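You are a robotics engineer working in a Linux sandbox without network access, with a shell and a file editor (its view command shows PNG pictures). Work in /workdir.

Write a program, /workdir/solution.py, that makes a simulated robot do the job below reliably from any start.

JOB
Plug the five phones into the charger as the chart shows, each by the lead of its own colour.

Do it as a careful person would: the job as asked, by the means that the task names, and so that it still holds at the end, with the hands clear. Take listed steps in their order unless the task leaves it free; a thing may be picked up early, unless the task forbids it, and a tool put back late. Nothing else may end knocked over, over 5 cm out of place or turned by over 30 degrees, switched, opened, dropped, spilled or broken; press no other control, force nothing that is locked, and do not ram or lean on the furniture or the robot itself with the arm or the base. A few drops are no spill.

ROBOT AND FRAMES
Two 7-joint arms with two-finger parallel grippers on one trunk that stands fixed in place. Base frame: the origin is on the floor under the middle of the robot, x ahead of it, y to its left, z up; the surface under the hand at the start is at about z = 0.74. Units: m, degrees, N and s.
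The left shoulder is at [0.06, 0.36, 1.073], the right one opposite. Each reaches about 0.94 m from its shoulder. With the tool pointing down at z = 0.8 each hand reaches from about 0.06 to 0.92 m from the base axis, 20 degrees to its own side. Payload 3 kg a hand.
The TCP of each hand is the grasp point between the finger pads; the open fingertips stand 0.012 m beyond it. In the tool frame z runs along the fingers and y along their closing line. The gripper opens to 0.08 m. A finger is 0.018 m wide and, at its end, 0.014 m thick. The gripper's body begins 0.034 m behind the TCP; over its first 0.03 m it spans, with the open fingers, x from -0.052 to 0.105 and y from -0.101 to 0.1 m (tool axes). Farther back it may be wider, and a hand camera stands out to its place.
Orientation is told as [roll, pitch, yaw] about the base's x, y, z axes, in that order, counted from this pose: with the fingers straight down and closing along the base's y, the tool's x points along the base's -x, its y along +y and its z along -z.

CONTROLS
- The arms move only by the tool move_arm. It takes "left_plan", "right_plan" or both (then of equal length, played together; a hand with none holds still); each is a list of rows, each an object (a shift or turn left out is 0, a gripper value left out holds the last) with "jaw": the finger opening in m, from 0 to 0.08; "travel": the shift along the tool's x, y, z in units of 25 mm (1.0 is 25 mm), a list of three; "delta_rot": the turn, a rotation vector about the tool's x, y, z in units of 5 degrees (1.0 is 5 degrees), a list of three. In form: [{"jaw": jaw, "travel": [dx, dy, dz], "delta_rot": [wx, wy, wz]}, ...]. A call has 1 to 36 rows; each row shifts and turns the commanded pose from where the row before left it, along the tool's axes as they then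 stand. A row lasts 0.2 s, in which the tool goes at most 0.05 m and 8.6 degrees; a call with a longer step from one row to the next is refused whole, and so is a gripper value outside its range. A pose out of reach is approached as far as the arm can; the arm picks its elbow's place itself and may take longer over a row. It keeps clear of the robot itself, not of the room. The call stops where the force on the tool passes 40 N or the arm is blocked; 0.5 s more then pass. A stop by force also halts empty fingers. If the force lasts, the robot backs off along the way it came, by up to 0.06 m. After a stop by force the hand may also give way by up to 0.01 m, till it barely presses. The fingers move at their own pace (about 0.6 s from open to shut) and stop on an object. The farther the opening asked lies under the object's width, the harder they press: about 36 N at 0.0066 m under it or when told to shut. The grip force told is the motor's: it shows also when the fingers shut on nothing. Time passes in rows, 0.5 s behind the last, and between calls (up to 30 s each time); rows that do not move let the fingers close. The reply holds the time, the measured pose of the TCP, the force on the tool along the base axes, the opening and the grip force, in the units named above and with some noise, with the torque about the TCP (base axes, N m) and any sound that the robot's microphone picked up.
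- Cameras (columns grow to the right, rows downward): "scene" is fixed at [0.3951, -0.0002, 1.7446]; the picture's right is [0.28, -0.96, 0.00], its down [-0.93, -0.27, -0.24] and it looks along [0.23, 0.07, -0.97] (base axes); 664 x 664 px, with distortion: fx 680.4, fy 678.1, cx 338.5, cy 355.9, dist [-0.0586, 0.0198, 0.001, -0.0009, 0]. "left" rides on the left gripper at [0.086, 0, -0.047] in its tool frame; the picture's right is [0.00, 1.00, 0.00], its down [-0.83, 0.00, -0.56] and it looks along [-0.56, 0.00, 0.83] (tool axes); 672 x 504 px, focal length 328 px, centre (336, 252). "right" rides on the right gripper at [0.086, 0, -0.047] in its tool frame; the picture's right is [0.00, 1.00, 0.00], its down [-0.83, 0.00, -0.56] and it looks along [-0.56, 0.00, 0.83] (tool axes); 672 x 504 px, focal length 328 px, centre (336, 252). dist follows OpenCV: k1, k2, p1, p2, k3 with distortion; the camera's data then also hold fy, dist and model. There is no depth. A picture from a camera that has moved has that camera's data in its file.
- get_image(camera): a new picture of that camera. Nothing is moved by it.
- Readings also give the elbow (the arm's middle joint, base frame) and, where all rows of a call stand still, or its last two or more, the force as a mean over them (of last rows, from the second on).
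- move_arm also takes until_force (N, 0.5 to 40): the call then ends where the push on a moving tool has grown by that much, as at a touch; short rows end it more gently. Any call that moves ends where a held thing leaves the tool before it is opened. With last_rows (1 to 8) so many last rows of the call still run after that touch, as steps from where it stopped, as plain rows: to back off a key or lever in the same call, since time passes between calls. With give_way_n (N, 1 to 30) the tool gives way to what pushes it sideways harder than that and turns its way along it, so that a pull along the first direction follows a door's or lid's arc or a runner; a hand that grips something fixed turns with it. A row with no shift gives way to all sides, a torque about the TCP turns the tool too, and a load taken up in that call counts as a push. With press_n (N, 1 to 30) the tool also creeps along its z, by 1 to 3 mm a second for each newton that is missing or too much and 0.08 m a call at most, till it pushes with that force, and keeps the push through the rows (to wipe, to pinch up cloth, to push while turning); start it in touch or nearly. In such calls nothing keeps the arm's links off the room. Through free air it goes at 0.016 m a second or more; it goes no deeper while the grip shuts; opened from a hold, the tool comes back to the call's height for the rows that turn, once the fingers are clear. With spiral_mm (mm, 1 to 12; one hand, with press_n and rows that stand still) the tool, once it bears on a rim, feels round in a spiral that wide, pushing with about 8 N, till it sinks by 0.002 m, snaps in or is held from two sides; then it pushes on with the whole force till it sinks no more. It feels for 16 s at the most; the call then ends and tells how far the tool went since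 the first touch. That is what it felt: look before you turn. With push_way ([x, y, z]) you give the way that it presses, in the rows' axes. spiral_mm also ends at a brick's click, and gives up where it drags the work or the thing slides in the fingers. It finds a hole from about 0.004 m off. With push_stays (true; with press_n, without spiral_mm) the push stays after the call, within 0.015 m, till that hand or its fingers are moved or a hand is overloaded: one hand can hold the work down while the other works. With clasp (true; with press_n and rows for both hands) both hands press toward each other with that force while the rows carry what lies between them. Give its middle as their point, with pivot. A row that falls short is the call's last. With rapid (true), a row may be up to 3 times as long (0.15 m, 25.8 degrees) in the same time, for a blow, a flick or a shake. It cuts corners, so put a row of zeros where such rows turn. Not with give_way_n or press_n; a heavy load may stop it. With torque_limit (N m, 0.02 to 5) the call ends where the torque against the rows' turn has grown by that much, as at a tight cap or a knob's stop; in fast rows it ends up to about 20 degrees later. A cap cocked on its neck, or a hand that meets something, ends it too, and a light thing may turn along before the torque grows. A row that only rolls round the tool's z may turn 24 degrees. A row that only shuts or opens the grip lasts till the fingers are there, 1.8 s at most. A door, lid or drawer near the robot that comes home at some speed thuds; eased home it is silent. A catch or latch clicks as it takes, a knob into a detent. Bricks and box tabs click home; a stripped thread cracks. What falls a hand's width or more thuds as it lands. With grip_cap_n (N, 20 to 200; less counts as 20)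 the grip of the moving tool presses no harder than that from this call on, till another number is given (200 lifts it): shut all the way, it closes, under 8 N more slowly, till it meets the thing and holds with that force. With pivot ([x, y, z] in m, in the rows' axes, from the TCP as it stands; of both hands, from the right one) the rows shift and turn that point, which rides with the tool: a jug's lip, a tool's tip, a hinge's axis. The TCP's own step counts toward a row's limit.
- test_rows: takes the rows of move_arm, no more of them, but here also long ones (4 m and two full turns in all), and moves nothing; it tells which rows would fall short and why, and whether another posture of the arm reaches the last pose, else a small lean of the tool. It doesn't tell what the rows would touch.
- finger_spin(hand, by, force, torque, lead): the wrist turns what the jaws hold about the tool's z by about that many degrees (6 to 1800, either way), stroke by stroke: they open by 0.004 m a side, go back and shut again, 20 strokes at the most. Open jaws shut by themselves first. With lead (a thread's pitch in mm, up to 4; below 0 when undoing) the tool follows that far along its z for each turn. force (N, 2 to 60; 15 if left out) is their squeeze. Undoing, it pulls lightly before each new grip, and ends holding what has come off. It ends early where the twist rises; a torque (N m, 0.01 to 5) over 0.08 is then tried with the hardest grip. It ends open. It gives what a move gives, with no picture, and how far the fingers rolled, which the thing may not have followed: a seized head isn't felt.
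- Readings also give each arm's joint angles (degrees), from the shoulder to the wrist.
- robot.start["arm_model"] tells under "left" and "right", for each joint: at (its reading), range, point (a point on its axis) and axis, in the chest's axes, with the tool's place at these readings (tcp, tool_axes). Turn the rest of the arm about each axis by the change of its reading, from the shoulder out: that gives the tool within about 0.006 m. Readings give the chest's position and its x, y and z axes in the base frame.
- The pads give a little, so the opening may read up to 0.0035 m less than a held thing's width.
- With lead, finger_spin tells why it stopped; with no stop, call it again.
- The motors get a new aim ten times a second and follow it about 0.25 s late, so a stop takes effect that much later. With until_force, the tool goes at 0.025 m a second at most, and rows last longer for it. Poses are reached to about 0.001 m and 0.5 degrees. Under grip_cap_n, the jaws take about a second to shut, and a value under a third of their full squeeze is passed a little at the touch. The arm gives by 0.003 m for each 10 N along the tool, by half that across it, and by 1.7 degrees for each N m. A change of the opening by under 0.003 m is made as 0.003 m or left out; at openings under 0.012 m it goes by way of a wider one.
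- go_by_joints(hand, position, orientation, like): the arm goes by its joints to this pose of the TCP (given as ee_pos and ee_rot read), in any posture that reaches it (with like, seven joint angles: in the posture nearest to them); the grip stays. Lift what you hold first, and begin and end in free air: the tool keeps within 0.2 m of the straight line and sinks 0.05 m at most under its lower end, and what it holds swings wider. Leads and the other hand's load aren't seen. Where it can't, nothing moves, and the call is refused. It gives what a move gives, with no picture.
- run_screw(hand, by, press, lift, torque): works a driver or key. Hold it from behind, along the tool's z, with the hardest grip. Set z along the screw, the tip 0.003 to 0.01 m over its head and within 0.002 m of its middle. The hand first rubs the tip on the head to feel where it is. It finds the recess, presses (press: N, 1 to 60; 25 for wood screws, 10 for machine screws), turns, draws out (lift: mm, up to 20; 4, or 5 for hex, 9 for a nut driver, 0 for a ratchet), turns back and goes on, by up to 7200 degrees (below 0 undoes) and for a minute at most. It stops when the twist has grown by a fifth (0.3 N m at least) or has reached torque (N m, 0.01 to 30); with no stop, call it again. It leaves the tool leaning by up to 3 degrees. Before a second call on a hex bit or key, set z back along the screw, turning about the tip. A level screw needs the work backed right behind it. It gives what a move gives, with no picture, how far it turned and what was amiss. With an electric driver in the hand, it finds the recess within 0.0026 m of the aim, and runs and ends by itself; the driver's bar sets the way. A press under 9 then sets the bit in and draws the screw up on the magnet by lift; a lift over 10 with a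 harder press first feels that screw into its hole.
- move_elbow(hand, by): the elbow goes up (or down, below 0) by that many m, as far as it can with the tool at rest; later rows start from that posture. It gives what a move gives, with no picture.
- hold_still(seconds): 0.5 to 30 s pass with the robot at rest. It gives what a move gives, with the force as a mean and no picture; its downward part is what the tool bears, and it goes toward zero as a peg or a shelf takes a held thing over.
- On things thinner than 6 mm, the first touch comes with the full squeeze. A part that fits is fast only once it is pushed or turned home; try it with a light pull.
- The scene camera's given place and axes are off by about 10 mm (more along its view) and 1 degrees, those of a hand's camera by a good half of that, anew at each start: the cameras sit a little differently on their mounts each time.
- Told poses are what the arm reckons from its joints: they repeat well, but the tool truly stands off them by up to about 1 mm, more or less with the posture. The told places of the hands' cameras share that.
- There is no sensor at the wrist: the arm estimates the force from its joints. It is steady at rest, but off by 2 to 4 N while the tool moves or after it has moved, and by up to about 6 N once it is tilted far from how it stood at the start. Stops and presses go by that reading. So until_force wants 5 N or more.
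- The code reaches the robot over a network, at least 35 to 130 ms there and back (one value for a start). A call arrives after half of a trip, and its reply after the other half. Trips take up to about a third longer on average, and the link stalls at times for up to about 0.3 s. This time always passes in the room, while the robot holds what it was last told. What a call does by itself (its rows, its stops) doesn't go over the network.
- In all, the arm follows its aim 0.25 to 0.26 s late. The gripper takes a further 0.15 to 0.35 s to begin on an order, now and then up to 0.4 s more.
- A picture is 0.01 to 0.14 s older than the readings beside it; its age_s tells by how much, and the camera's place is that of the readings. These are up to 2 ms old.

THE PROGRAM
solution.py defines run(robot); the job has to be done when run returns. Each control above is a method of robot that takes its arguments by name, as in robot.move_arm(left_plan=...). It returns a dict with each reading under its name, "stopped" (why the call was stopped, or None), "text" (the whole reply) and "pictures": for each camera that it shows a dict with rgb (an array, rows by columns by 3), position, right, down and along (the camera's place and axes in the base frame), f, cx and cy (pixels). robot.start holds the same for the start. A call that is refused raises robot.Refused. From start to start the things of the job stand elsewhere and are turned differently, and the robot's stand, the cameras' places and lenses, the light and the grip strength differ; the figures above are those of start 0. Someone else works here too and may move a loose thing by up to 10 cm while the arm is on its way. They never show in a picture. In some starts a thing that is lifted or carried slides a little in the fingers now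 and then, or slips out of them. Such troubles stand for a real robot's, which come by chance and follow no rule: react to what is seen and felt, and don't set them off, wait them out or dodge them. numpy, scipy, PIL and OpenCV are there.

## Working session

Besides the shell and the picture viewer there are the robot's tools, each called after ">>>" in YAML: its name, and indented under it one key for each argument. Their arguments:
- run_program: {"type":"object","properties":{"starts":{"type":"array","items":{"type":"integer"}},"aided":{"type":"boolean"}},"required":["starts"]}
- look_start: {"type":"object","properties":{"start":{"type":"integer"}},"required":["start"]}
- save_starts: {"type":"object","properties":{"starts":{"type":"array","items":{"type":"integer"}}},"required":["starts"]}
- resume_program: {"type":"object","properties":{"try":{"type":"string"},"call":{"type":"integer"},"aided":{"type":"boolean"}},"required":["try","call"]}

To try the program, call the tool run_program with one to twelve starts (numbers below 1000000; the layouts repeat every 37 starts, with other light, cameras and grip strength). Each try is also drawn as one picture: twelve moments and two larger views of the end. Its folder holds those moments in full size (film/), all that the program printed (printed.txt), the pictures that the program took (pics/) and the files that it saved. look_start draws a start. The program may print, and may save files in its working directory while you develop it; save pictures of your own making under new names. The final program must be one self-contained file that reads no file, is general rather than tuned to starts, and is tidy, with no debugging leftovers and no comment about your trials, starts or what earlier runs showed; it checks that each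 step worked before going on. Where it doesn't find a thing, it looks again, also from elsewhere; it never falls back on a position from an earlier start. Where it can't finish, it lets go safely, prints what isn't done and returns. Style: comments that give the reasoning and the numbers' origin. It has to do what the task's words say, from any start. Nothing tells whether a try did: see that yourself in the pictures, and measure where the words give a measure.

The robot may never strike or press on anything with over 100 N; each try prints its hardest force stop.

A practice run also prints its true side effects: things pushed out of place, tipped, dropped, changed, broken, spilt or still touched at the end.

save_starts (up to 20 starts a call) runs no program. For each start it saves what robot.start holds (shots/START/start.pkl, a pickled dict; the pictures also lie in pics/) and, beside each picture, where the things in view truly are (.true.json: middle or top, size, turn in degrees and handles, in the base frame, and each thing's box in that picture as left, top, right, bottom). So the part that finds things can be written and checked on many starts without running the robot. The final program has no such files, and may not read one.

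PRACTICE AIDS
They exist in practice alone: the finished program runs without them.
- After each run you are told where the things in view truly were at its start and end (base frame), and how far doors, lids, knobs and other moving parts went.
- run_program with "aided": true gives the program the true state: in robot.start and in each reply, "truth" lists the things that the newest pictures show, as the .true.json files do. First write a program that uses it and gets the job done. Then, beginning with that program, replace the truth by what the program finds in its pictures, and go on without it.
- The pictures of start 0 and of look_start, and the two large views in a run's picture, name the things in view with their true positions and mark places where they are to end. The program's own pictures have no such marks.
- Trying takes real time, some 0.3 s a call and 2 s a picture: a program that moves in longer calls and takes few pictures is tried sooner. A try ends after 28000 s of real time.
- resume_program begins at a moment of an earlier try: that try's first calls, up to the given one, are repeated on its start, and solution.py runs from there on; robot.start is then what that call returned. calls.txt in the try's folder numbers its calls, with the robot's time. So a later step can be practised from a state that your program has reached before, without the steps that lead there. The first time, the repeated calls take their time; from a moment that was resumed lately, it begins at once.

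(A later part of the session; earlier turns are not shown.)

View /workdir/v/a.png

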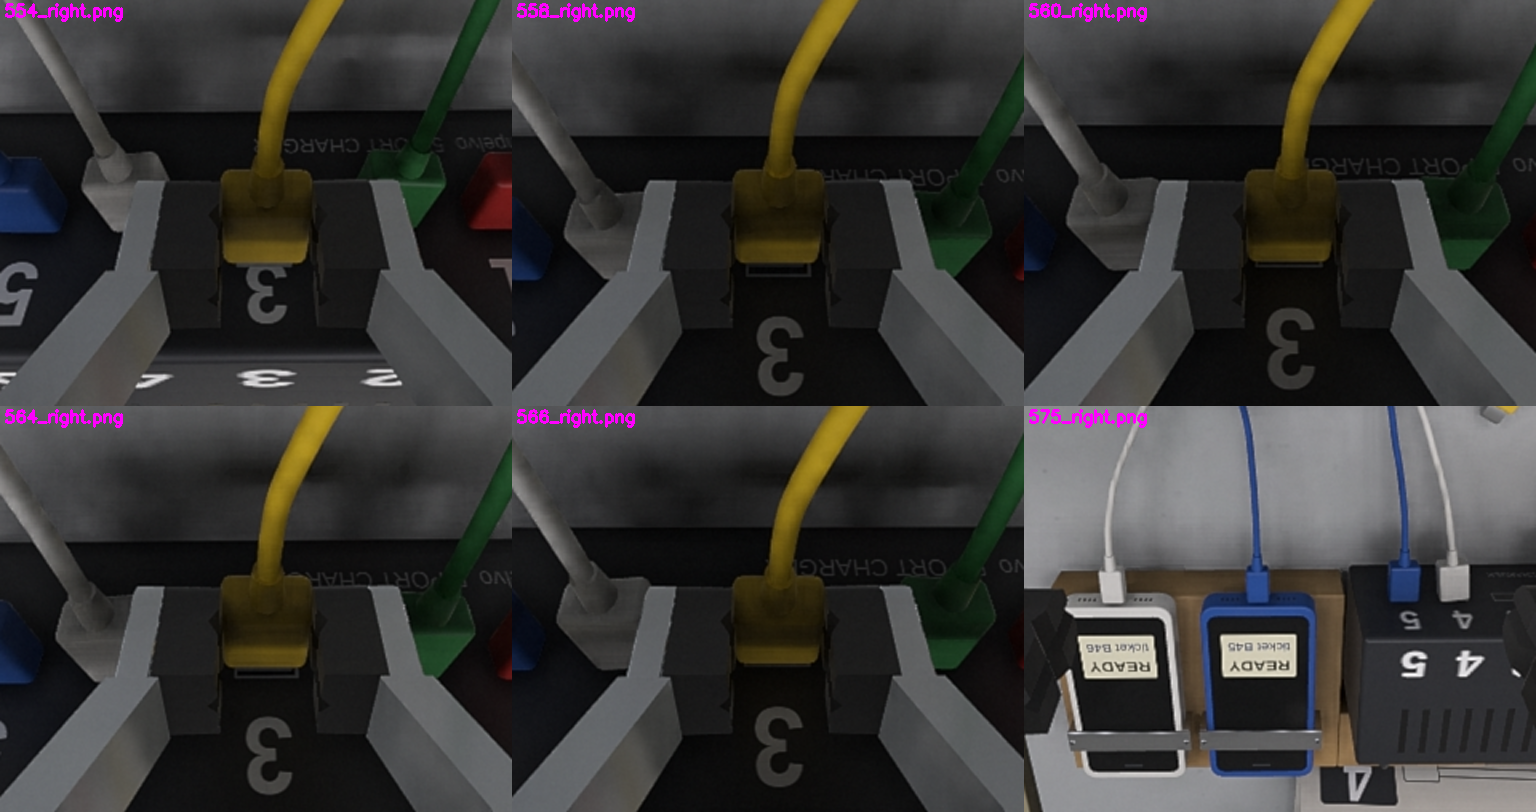

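```bash
cd /workdir; ls; ls dev dev/src; wc -l dev/src/*; cat dev/src/j_job.py
```

```text
__pycache__
dev
pics
runs
shots
solution.py
start0
v
dev:
base.py
cal.pkl
crop.py
e1.py
e2.py
e3.py
e4.py
e5.py
e6.py
final.sh
geo.py
lg.py
lib.py
mk.sh
mont.py
near.py
ps.py
sp.py
src
src_v2
src_v3
src_v4
src_v5
src_v6
src_v7
t1.py
t10.py
t11.py
t12.py
t13.py
t14.py
t15.py
t16.py
t17.py
t18.py
t19.py
t2.py
t20.py
t21.py
t22.py
t23.py
t3.py
t4.py
t5.py
t6.py
t7.py
t8.py
t9.py
x1.py
x2.py
x20.py
x21.py
x22.py
x23.py
x24.py
x25.py
x26.py
x27.py
x3.py
x4.py
x5.py
xf.py
xh.py
z_dev.py
z_probe.py

dev/src:
a_head.py
b_cam.py
c_pads.py
d_rack.py
e_chart.py
f_table.py
g_arm.py
h_setup.py
i_plan.py
j_job.py
   28 dev/src/a_head.py
  106 dev/src/b_cam.py
   62 dev/src/c_pads.py
  121 dev/src/d_rack.py
   92 dev/src/e_chart.py
  245 dev/src/f_table.py
  110 dev/src/g_arm.py
   69 dev/src/h_setup.py
  367 dev/src/i_plan.py
  391 dev/src/j_job.py
 1591 total


# ---------------------------------------------------------------- the job

# Moves with one plug. Each crossing in a braid of cords takes up to three to undo, and
# the last six are kept for laying the plug straight and putting it in.
MAX_TRIES = 24
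# A socket takes the tongue from 1.5 mm and 5 degrees off. Sideways the fingers centre the
# plug; but its cord may have held it nose down on the table, its nose may have lain on a
# cord, or it may have slid. So these are tried in turn: degrees nose up, mm left, mm up.
SEARCH = ((0, 0, 0), (0, 0, 2), (8, 0, 1.3), (16, 0, 2.3), (0, 0, -2.5), (0, 1.5, 0), (0, -1.5, 0),
          (-8, 0, -4.5), (23, 0, 2.3))
# Where the hands look at the table from (x, y of the left and right one, z, pitch): first
# from over the leads, and if that shows nothing to do, from elsewhere.
SURVEYS = ((-0.14, 0.20, -0.13, 0.22, 14), (-0.20, 0.30, -0.22, 0.24, 14), (-0.12, 0.13, -0.17, 0.17, 5))
# A move: a plug, a grasp on it, whether it is to go in now, and the exposure of places for it.
Move = namedtuple("Move", "plug grasp due exposure")


def at_socket(socket, tip, pitch):
    """The pose in which the held plug's tip, given in the tool's axes, is at the socket's mouth."""
    axes = tool_axes(0, pitch, 0)
    return SOCKETS[socket] - axes @ tip, axes


def holds(grasp):
    """Whether the opening fits what is meant to be held. The pads give by 1 to 3 mm;
    a wider gap has another cord in it."""
    # Fingers that come from the front may push the plug back, and get its tongue, 5 mm narrower.
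    narrowest = grasp.width - (5 * MM if grasp.run_in else 0)
    return narrowest - 3.3 * MM < grasp.arm.gap < grasp.width - 0.2 * MM


class Job:
    """The work on the ten plugs, one move at a time, each after a new look at the table."""

    def __init__(self, arms, sockets):
        self.arms, self.sockets = arms, sockets
        self.mates = {socket: sockets[colour, "small" if kind == "large" else "large"]
                      for (colour, kind), socket in sockets.items()}
        self.seated = set()
        self.tries = dict.fromkeys(self.mates, 0)
        self.tried = []
        self.held = None
        self.table = None
        self.plugs = {}

    def left_over(self):
        return ", ".join(" ".join(key) for key, socket in self.sockets.items() if socket not in self.seated)

    def clear_for(self, arm):
        for other in self.arms:
            if other is not arm:
                other.park()

    # ------------------------------------------------------------ looking

    def loose_kinds(self, colour):
        return [kind for kind in SHAPES if self.sockets[colour, kind] not in self.seated]

    def survey(self, x, left, right, z, pitch):
        """Look at the whole table with both hands; note which plugs are in and where the rest lie."""
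        # The hand that is at work gets out of the way first.
        views = [arm.look_from([x, left if arm.side > 0 else right, z], tool_axes(pitch=pitch), OPEN)
                 for arm in sorted(self.arms, key=lambda arm: arm.parked)]
        for (colour, kind), socket in self.sockets.items():
            if socket in self.seated and is_plugged(views, socket, colour, kind) is False:
                log("not plugged", colour, kind)
                print(f"The {kind} {colour} plug has come out again.")
                self.seated.remove(socket)
        self.table = TableMap(views, self.seated, (-0.33, -0.42), (0.0, 0.50), MM)
        self.plugs = {}
        for colour in COLOURS:
            wanted = self.loose_kinds(colour)
            for plug in self.table.plugs(colour, wanted) if wanted else []:
                if plug.score > 0.5 and wanted:
                    # From this far the size may be mistaken; the near look settles it.
                    kind = plug.kind if plug.kind in wanted else wanted[0]
                    wanted.remove(kind)
                    self.plugs[colour, kind] = plug._replace(kind=kind)
            if len(wanted) == 1:
                self.find_by_cord(colour, wanted[0])
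        snap(self, views)

    def find_by_cord(self, colour, kind):
        """Note where the cord of a hidden plug ends."""
        found = [plug for plug in self.plugs.values() if plug.colour == colour]
        # A seated end's cord hangs in the air, so a slanting view shifts it sideways.
        lane = SOCKETS[self.mates[self.sockets[colour, kind]], 1] + np.arange(-25, 26, 2) * MM
        starts = [sleeve(found[0])] if found else [Frame([-0.02, y, 0]) for y in lane]
        plug = self.table.far_end(colour, kind, starts)
        if plug:
            self.plugs[colour, kind] = plug

    def look_closely(self, arm, plug, around):
        """The plug and the table round it from 0.18 m above."""
        yaw = np.clip(around.yaw, -45, 45)
        centre = (plug.frame.origin + around.origin) / 2
        spot, half = Frame(centre, yaw), 0.10 + np.abs(plug.frame.origin - centre)[:2]
        for ahead, height, pitch in ((0.04, 0.115, 15), (0.0, 0.14, 5)):
            # Where the arm cannot get over the plug, the camera has to look farther ahead.
            while pitch > -10 and arm.spare_reach(spot.world([ahead, 0, height]),
                                                  tool_axes(0, pitch, yaw)) < 0.01:
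                pitch, ahead = pitch - 5, ahead - 0.008
            view = arm.look_from(spot.world([ahead, 0, height]), tool_axes(0, pitch, yaw), OPEN)
            table = TableMap([view], self.seated, centre[:2] - half, centre[:2] + half, MM / 2)
            for near in table.plugs(plug.colour, self.loose_kinds(plug.colour)):
                log("  near", near.kind, near.frame.origin[:2], near.frame.yaw, near.score, "pitch", pitch)
                if (distance(near.frame, plug.frame) < 0.025
                        and near.score > np.clip(plug.score - 0.05, 0.6, 0.75)):
                    return near, table
        # Its cord may be seen all the same.
        return plug._replace(score=0.0), table

    # ------------------------------------------------------------ choosing

    def grasps(self, plug, table, arms):
        others = [other for other in self.plugs.values() if distance(other.frame, plug.frame) > 8 * MM]
        mate = self.mates[self.sockets[plug.colour, plug.kind]]
        return Grasps(arms, table, plug, mate, others, self.seated, self.tried)

    def choose(self):
        """The best next move, or None if there is none."""
        loose = {self.sockets[key]: plug for key, plug in self.plugs.items()}
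        order = Order({socket: plug.frame.origin for socket, plug in loose.items()}, self.mates)
        seated = frozenset(self.seated)
        grasps = {socket: self.grasps(plug, self.table, self.arms) for socket, plug in loose.items()}
        # A twist is undone first of all, by laying the upper plug across the other.
        for socket, plug in loose.items():
            grasp = grasps[socket].to_untwist()
            if grasp and self.tries[socket] < MAX_TRIES - 6:
                return Move(plug, grasp, False, functools.partial(off_goal, grasps[socket].untwisted))
        at_rack = {socket: cornered(plug.frame.origin) for socket, plug in loose.items()}
        moves = []
        for socket, plug in loose.items():
            # A plug that two moves have not brought to safety is left, unless it is at the rack.
            threatened = [other for other, hazard in order.threatened(socket, seated).items()
                          if hazard > 0.55 and self.tries[other] < 2 + 5 * at_rack[other]]
            direct = grasps[socket].to_insert(socket)
            # Either this plug goes in or is laid better, or one that is in its way is taken away.
            if direct:
                harm = sum(1.5 + 3 * at_rack[other] for other in threatened)
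                offers = [(socket, direct, harm, True)]
                offers += [(other, grasps[other].to_move, 0.1, False) for other in threatened]
            else:
                offers = [(socket, grasps[socket].to_move, 0.0, not threatened)]
                offers += [(other, grasps[other].to_move, 0.6, False) for other in loose
                           if other != socket and distance(loose[other].frame, plug.frame) < 0.04]
            for own, grasp, cost, due in offers:
                if grasp and self.tries[own] < MAX_TRIES:
                    cost += order.cost(socket, seated) + grasp.cost + 0.2 * self.tries[own]
                    exposure = functools.partial(order.exposure, own, socket, seated)
                    moves.append((cost, Move(loose[own], grasp, due, exposure)))
        return min(moves, key=lambda entry: entry[0])[1] if moves else None

    # ------------------------------------------------------------ handling

    def take(self, grasp):
        """Pinch the thing; True if the opening then tells that the fingers hold it."""
        arm = grasp.arm
        tcp, axes = tool_pose(grasp.frame, grasp.pitch, grasp.height)
        run_in = grasp.run_in * grasp.frame.axes[:, 0]
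        arm.move((tcp + run_in + CARRY * UP, axes), jaw=grasp.opening, rest=2)
        stopped = arm.move((tcp + run_in + 12 * MM * UP, axes), step=0.005, until_force=12)
        stopped = stopped or arm.move((tcp + run_in, axes), step=0.002, until_force=12)
        log("  down", (arm.tcp - tcp) / MM, stopped and "TOUCH")
        # On a cord the fingers stop 4 mm up, and still get hold of a plug's upper half.
        if stopped and grasp.height + arm.tcp[2] - tcp[2] > HIGH + MM:
            return False
        if grasp.run_in:
            arm.shift(-run_in, step=0.003, until_force=8)
        self.held = grasp
        arm.grip(0.0)
        log("  gap", arm.gap)
        if grasp.height == HIGH:
            # A bent cord may hold a plug nose down or on edge. Pressed on the table, the plug
            # turns level in the fingers.
            arm.play([{}] * 10, press_n=12)
            log("  levelled", (arm.tcp - tcp) / MM, arm.gap)
        return holds(grasp)

    def let_go(self, arm, aside=0.0, room=ROOM):
        """Open the fingers by no more than is needed, and draw them straight up."""
        arm.shift([0, aside, 0], jaw=arm.gap + room, rest=5)
        self.held = None
        arm.shift(15 * MM * UP, step=0.003, rest=0)
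        arm.move((np.r_[arm.tcp[:2], 0.1], arm.axes), step=0.02, rest=0)

    def lift(self, plug, grasp):
        """Raise what is held, drawing it back from the rack and from under any cord on its tongue."""
        arm = grasp.arm
        if grasp.width == CORD:
            return arm.shift(DRAG * UP, step=0.006, rest=0)
        nose = outline(plug)[:, 0].max()
        back = Frame([min(0.0, -0.03 - nose), 0, 0], grasp.heading).world([-0.008, 0, 0])
        tcp = arm.tcp + back
        return arm.move((tcp + 0.3 * CARRY * UP, arm.axes), (tcp + (CARRY - grasp.height) * UP, arm.axes),
                        step=0.012, rest=0)

    def carry_aside(self, plug, grasp, exposure):
        """Bring the lifted plug over a place where it is easy to take, or else back over its own."""
        arm, socket = grasp.arm, self.sockets[plug.colour, plug.kind]
        goal = free_spot(self.arms, self.table, plug, grasp, socket, self.mates[socket],
                         self.seated, exposure) or grasp.frame
        log("  put down at", goal.origin[:2], goal.yaw)
        tcp, axes = tool_pose(goal, grasp.pitch, grasp.height + MM)
        # A free lead follows with hardly any force; 12 N is well above the reading's error of
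        # 2 to 6 N, and tells that the cord has snagged or come taut.
        arm.move((np.r_[tcp[:2], arm.tcp[2]], axes), step=0.012, until_force=12)
        log("  carried", (arm.tcp - tcp)[:2] / MM, arm.reply["stopped"])

    def set_down(self, grasp):
        """Lower what is held, wherever the hand is, and let go of it."""
        arm = grasp.arm
        if holds(grasp):
            height = tool_pose(grasp.frame, grasp.pitch, grasp.height + MM)[0][2]
            arm.move((np.r_[arm.tcp[:2], height], arm.axes), step=0.004, until_force=8)
        self.let_go(arm)

    def approach(self, arm, touch, axes, offsets):
        """Bring the tongue to 4 mm before the socket. The hand goes in a little to one
        side, lest a finger catch on the back of a neighbour."""
        for offset in offsets:
            near = touch + np.array([-4, offset, 0]) * MM
            if arm.place(near - [0.01, 0, 0], axes, step=0.005):
                return False
            # Stopped this near, it is the tongue that has touched.
            if not arm.move((near, axes), step=0.002, until_force=8) or arm.tcp[0] > touch[0] - 6 * MM:
                return True
            log("  caught", (arm.tcp - touch) / MM)
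        return False

    def push_home(self, grasp, socket, tip, away):
        """Feel for the socket's mouth, and once the tongue is in it, push till the plug snaps in."""
        arm, misses = grasp.arm, []
        for tilt, y, z in SEARCH:
            # Beyond 42 degrees the camera would come down on the cords.
            touch, axes = at_socket(socket, tip, max(grasp.pitch - tilt, -42))
            aim = touch + np.array([0, y + 0.7 * away, z]) * MM
            arm.move((aim - [4 * MM, 0, 0], axes), step=0.001, rest=2)
            if not holds(grasp):
                break
            # On the rim, over 15 N would turn the plug in the fingers. The arm stops late and
            # gives 1 mm for 4.5 N, so even at this pace it adds 5 N to the limit.
            arm.move((aim + [0.012, 0, 0], axes), step=0.0007, rest=0, until_force=9)
            depth = arm.tcp[0] - touch[0]
            log("  felt", tilt, y, z, (arm.tcp - touch) / MM, arm.heard("snap"))
            # That force takes a tongue 2.3 mm into the mouth; the catch behind it takes 16 N.
            if not arm.heard("snap") and depth > min(misses, default=0.0) + 1.2 * MM:
                arm.shift([0.016, 0, 0], step=0.001, rest=0, until_force=25)
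                log("  pushed", tilt, y, z, (arm.tcp - touch) / MM, arm.heard("snap"))
            if arm.heard("snap") and not arm.heard("pop"):
                return True
            misses.append(depth)
            # A tongue is 9 mm long at most; gone farther without a snap, the plug has slid in the fingers.
            slid = arm.tcp[0] - touch[0] > 10 * MM
            arm.move((np.r_[aim[0] - 4 * MM, arm.tcp[1:]], axes), step=0.003)
            if slid:
                break
        return False

    def insert(self, plug, grasp, tip):
        """Carry the lifted plug to its socket and push it home; True if it snapped in.
        tip is the end of its tongue in the tool's axes."""
        arm, socket = grasp.arm, self.sockets[plug.colour, plug.kind]
        touch, axes = at_socket(socket, tip, grasp.pitch)
        above = np.array([touch[0] - 0.014, touch[1], max(arm.tcp[2], touch[2] + 0.015)])
        beside = neighbours(socket, self.seated)
        away = sum(other - socket for other in beside)
        if arm.move((above, axes), step=0.02):
            return False
        offsets = [3 * away, 5 * away] if away else [0, 1, -1] if beside else [0]
        if self.approach(arm, touch, axes, offsets) and self.push_home(grasp, socket, tip, away):
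            self.seated.add(socket)
            self.let_go(arm, MM * away, 3 * MM if beside else ROOM)
            return True
        arm.move((np.r_[above[0], arm.tcp[1:]], arm.axes), (above, axes), step=0.005)
        return False

    def make_room(self, arm, socket):
        """Ease the neighbours of an empty port aside by 2 mm, with the backs of the
        fingers, so that the fingers can pass them with the plug."""
        tcp, axes = tool_pose(Frame([-0.027, SOCKETS[socket, 1], 0]), -10, PORT_Z - 5 * MM)
        arm.move((tcp + 0.04 * UP, axes), jaw=0.006, rest=4)
        if not arm.move((tcp, axes), step=0.003, until_force=8):
            arm.grip(0.022)
            log("  spread", arm.gap)
            arm.grip(0.012)
        arm.move((tcp + 0.06 * UP, axes), step=0.01, rest=0)

    def handle(self, plug, grasp, due, exposure):
        """One move: put the plug in if that is due and can be done, or else lay it elsewhere."""
        arm, socket = grasp.arm, self.sockets[plug.colour, plug.kind]
        self.tries[socket] += 1
        self.clear_for(arm)
        if neighbours(socket, self.seated):
            due = due and grasp.width > CORD
            if due:
                self.make_room(arm, socket)
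        near, table = self.look_closely(arm, plug, grasp.frame)
        if near.kind != plug.kind:
            # The near look is the better judge; but a large plug has to wait for its turn.
            socket, due = self.mates[socket], near.kind == "small"
        plug = near
        grasps = self.grasps(plug, table, [arm])
        direct = grasps.to_insert(socket) if due else None
        if not (direct or grasps.to_move):
            self.tried.append(grasp.frame.origin)
            return
        grasp = direct or grasps.to_move
        log("  grasp", bool(direct), grasp.frame.origin[:2], grasp.frame.yaw - plug.frame.yaw, grasp.pitch, grasp.height / MM, grasp.width, grasp.cost)
        self.tried.append(grasp.frame.origin)
        if not self.take(grasp):
            print(f"The fingers did not get hold of the {plug.kind} {plug.colour} plug.")
            self.let_go(arm)
            return
        # The fingers have centred the plug; along and in height it is where it lay.
        shape = SHAPES[plug.kind]
        middle = plug.frame.origin + shape.height / 2 * UP
        tongue = (shape.length / 2 + shape.tongue) * grasp.frame.axes[:, 0]
        tip = (middle + tongue - arm.tcp) @ arm.axes * [1, 0, 1]
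        if not self.lift(plug, grasp):
            if direct:
                if self.insert(plug, grasp, tip):
                    return
                print(f"The {plug.kind} {plug.colour} plug did not go in, and has to be taken anew.")
            if holds(grasp):
                self.carry_aside(plug, grasp, exposure)
        if not holds(grasp):
            print(f"The {plug.kind} {plug.colour} plug has slipped in the fingers, or out of them.")
        self.set_down(grasp)

    def press_home(self, socket):
        """Straighten a seated plug and press it in once more, since fingers and cords that
        passed it may have left it askew or 2 mm out. False if the fingers feel no plug."""
        # A phone's plug is pinched by its body. In the charger there is no room for that: the
        # fingers close round the 6.5 mm sleeve, and press on the shoulders at half their height.
        x, opening, pinch = (-0.038, 0.022, 0.007) if socket < PORTS else (-0.018, 0.034, 0.0)
        tcp, axes = tool_pose(Frame([x, SOCKETS[socket, 1], 0]), -10, PORT_Z - 2.5 * MM)
        arm = max(self.arms, key=lambda arm: arm.spare_reach(tcp, axes))
        self.clear_for(arm)
        arm.move((tcp + 0.04 * UP, axes), jaw=opening, rest=3)
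        if not arm.move((tcp, axes), step=0.004, until_force=8):
            arm.grip(pinch)
            if arm.gap > CORD:
                arm.move((tcp + [0.012, 0, 0], axes), step=0.001, rest=0, until_force=18)
                log("  pressed", socket, (arm.tcp - tcp) / MM, arm.heard("snap"))
        # The shoulders of a plug that is home stop the fingers after 6 mm.
        felt = arm.gap > CORD and arm.tcp[0] - tcp[0] < 9.5 * MM
        self.let_go(arm, room=4 * MM)
        return felt

    def work(self):
        """Go on until all plugs are in, have been pressed home, and are seen to be in."""
        misses, pressed = 0, False
        while misses < len(SURVEYS):
            self.survey(*SURVEYS[misses])
            if len(self.seated) < len(SOCKETS):
                move = self.choose()
                misses, pressed = 0 if move else misses + 1, False
                if move:
                    log(move[0].colour, move[0].kind, move[0].frame.origin[:2], move[0].frame.yaw, move[1].arm.hand, move[2], move[1].width, move[1].cost)
                    self.handle(*move)
            elif pressed:
                return
            else:
                across = sorted(self.seated, key=lambda socket: SOCKETS[socket, 1])
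                self.seated, pressed = set(filter(self.press_home, across)), True
        raise Unfinished("no loose plug can be seen and taken")


def run(robot):
    arms = [Arm(robot, hand) for hand in SIDE]
    job = None
    try:
        for arm in arms:
            arm.park()
        rack = locate_rack(arms)
        for arm in arms:
            calibrate_on_rack(arm, rack)
            arm.park()
        job = Job(arms, learn_sockets(arms))
        job.work()
        print("All five phones are plugged in as the chart shows.")
    except (Unfinished, robot.Refused) as trouble:
        print(f"Not done: {trouble}. Plugs that are not in: {job.left_over() if job else 'all'}.")
        if job and job.held:
            job.set_down(job.held)
    for arm in arms:
        arm.park()
    finish(job)
```

```bash
cd /workdir; cat dev/src/a_head.py dev/src/g_arm.py; cat dev/t22.py dev/t23.py
```

```text
"""Plug five phones into a charger as its chart shows, each by the lead of its own colour.

1. Each hand calibrates its camera on its own finger pads and on the rack's ports.
2. The chart is read by comparing its digits with those on the charger.
3. Move by move: survey the table, choose a plug, look at it from near, pinch it by its
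   sides, carry it to its socket and push till it snaps. A plug that lies badly, or that
   another lead would bury, is first laid elsewhere, if need be by a pull on its cord.
4. All ten plugs are pressed home and looked at; one that has come out is put back.

Units are metres, degrees and newtons. Sizes of things were measured by triangulation
with the hand cameras; those of the robot are from its description.
"""
import functools
import itertools
from collections import namedtuple

import cv2
import numpy as np
from scipy import ndimage
from scipy.optimize import least_squares, linear_sum_assignment
from scipy.spatial.transform import Rotation

MM = 0.001
UP = np.array([0.0, 0.0, 1.0])
COLOURS = ("red", "yellow", "green", "blue", "white")
SIDE = {"left": 1, "right": -1}
TABLE_Z = 0.74



# ---------------------------------------------------------------- the arms

OPEN = 0.08
WRIST_LENGTH = 0.207   # from the TCP back to the wrist's last bend
WRIST_REACH = 0.797    # farthest that point gets from the shoulder with the elbow still bent


class Arm:
    """One arm. Its poses are given in self.frame: at first the base frame, later the
    rack's frame as this arm and its camera reckon it."""

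    def __init__(self, robot, hand):
        self.robot, self.hand, self.side = robot, hand, SIDE[hand]
        self.reply = start = robot.start
        self.shoulder = start["chest position"] + np.dot(start["arm_model"][hand]["point"][0],
                                                         start["chest axes"])
        self.last_joint = start["arm_model"][hand]["range"][-1]
        self.frame = Frame([0, 0, 0])
        self.mount = np.zeros(6)
        self.pad_edges = None
        self.parked = False

    @property
    def tcp(self):
        return self.frame.local(self.reply[self.hand + "_ee_pos"])

    @property
    def axes(self):
        return self.frame.axes.T @ tool_axes(*self.reply[self.hand + "_ee_rot"])

    @property
    def gap(self):
        return self.reply[self.hand + "_finger_gap"]

    def heard(self, sound):
        return any("heard" in line and sound in line for line in self.reply["text"].splitlines())

    def spare_reach(self, tcp, axes):
        """How much farther than this pose the arm could stretch."""
        wrist = self.frame.world(tcp - WRIST_LENGTH * axes[:, 2])
        return WRIST_REACH - np.linalg.norm(wrist - self.shoulder)

    def can_turn(self, place, yaw):
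        """Whether the last joint, which makes up for the arm's own bearing, allows this yaw."""
        joint = bearing(self.frame.world(place) - self.shoulder) - self.frame.yaw - yaw
        return self.last_joint[0] + 15 < joint < self.last_joint[1] - 15

    def play(self, rows, **options):
        """Play rows; returns why the arm stopped early, or None."""
        self.parked = False
        for first in range(0, len(rows), 36):
            plan = {self.hand + "_plan": rows[first:first + 36]}
            self.reply = self.robot.move_arm(**plan, **options)
            if self.reply["stopped"]:
                break
        return self.reply["stopped"]

    def move(self, *poses, step=0.04, jaw=None, rest=1, **options):
        """Go through the poses (tcp, axes) in straight lines, starting from the measured one."""
        tcp, axes = self.tcp, self.axes
        rows = []
        for goal, goal_axes in poses:
            turn = Rotation.from_matrix(axes.T @ goal_axes).as_rotvec(degrees=True)
            count = int(max(np.linalg.norm(goal - tcp) / step, np.linalg.norm(turn) / 7.5)) + 1
            for i in range(count):
                now = axes @ Rotation.from_rotvec(turn * i / count, degrees=True).as_matrix()
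                rows.append({"travel": ((goal - tcp) @ now / count / 0.025).tolist(),
                             "delta_rot": (turn / count / 5).tolist()})
            tcp, axes = goal, goal_axes
        if jaw is not None:
            rows[0]["jaw"] = float(jaw)
        return self.play(rows + [{}] * rest, **options)

    def shift(self, by, **options):
        return self.move((self.tcp + by, self.axes), **options)

    def place(self, tcp, axes, **options):
        """Move to a pose, and correct what the arm falls short of it by over 0.5 mm."""
        for _ in range(3):
            stopped = self.move((tcp, axes), **options)
            if stopped or np.linalg.norm(self.tcp - tcp) < 0.5 * MM:
                break
        return stopped

    def grip(self, opening):
        self.play([{"jaw": float(opening)}, {}, {}])

    def picture(self):
        picture = self.robot.get_image(camera=self.hand)["pictures"][self.hand]
        turned = {key: picture[key] @ self.frame.axes for key in ("right", "down", "along")}
        return dict(picture, position=self.frame.local(picture["position"]), **turned,
                    tcp=self.tcp, tool_axes=self.axes, gap=self.gap)

    def look_from(self, tcp, axes, jaw=None):
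        """Take a picture from this pose, drawn toward the shoulder as far as the reach asks."""
        tcp = np.array(tcp, float)
        while self.spare_reach(tcp, axes) < 0.01:
            tcp += 0.005 * unit((self.frame.local(self.shoulder) - tcp) * [1, 1, 0])
        self.move((tcp, axes), jaw=jaw, rest=2)
        return View(self.picture(), self.mount)

    def park(self):
        """Out of the other arm's way: high, and before its own shoulder."""
        if not self.parked:
            place = self.frame.local([0.45, 0.42 * self.side, TABLE_Z + 0.26])
            above = np.r_[self.tcp[:2], max(self.tcp[2], place[2] - 0.12)]
            self.move((above, self.axes), (place, self.frame.axes.T @ tool_axes()), rest=0)
            self.parked = True
import sys,pickle,glob,cv2,numpy as np
def load(pat='04[4-9]*'):
    D=[]
    for f in sorted(glob.glob('/workdir/runs/%s/probe*.pkl'%pat)):
        d=pickle.load(open(f,'rb')); d['f']=f[14:].replace('/probe',':')[:-4]
        if d['label'] in('before','failed'): D.append(d)
    return D
def sheet(D,cols=8,s=1.4,note=None):
    ims=[]
    for d in D:
        im=d.get('draw',d['pic']['rgb'])[...,::-1]; im=cv2.resize(im[315:455,266:406],None,fx=s,fy=s,interpolation=cv2.INTER_CUBIC)
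        cv2.putText(im,'%s %s'%(d['f'][9:],d['truth'] and d['truth']['tilt']),(2,12),0,0.42,(255,0,255),1)
        if note: cv2.putText(im,note(d),(2,26),0,0.42,(255,0,255),1)
        ims.append(im)
    while len(ims)%cols: ims.append(np.zeros_like(ims[0]))
    cv2.imwrite('/workdir/v/a.png',np.vstack([np.hstack(ims[i:i+cols]) for i in range(0,len(ims),cols)]))
if __name__=='__main__':
    D=load(); print(len(D)); W=[d for d in D if d['colour']=='white']; B=[d for d in D if d['colour']=='blue']
    sheet(W[:32]+B[::2][:16])
from lib import *
from t22 import load,sheet
def profile(d,delta):
    view=View(in_tool_frame(d['pic']),d['mount']); gp=d['grasp'][0]
    ax=tool_axes(0,gp,0); fwd,up=ax[0],ax[2]   # world x and z in tool axes
    edge=d['tip']-0.009*fwd+0.0045*up
    pinch=np.array([0,0,0.010]); R=Rotation.from_rotvec([0,np.radians(delta),0]).as_matrix()
    edge=pinch+R@(edge-pinch); up=R@up
    zs=np.arange(-4,6.01,0.25)
    pts=edge+zs[:,None,None]*MM*up+np.arange(-5,5.1,0.5)[None,:,None]*MM*np.array([0,1,0])
    return zs,np.median(lookup(view.rgb.max(axis=2).astype(np.float32),view.project(pts)),axis=1),(edge-(d['tip']-0.009*fwd+0.0045*ax[2]))@ax[2]
if __name__=='__main__':
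    D=[d for d in load() if d['tip'] is not None]
    # those seen nearly level
    D=[d for d in D if d['truth'] and abs(d['truth']['tilt']-90)<=3]
    print(len(D))
    import matplotlib; matplotlib.use('Agg'); import matplotlib.pyplot as plt
    fig,axs=plt.subplots(5,1,figsize=(12,14))
    for d in D:
        zs,p,_=profile(d,0); axs[COLOURS.index(d['colour'])].semilogy(zs,p,lw=0.8)
    plt.tight_layout(); plt.savefig('/workdir/v/a.png',dpi=80)
```

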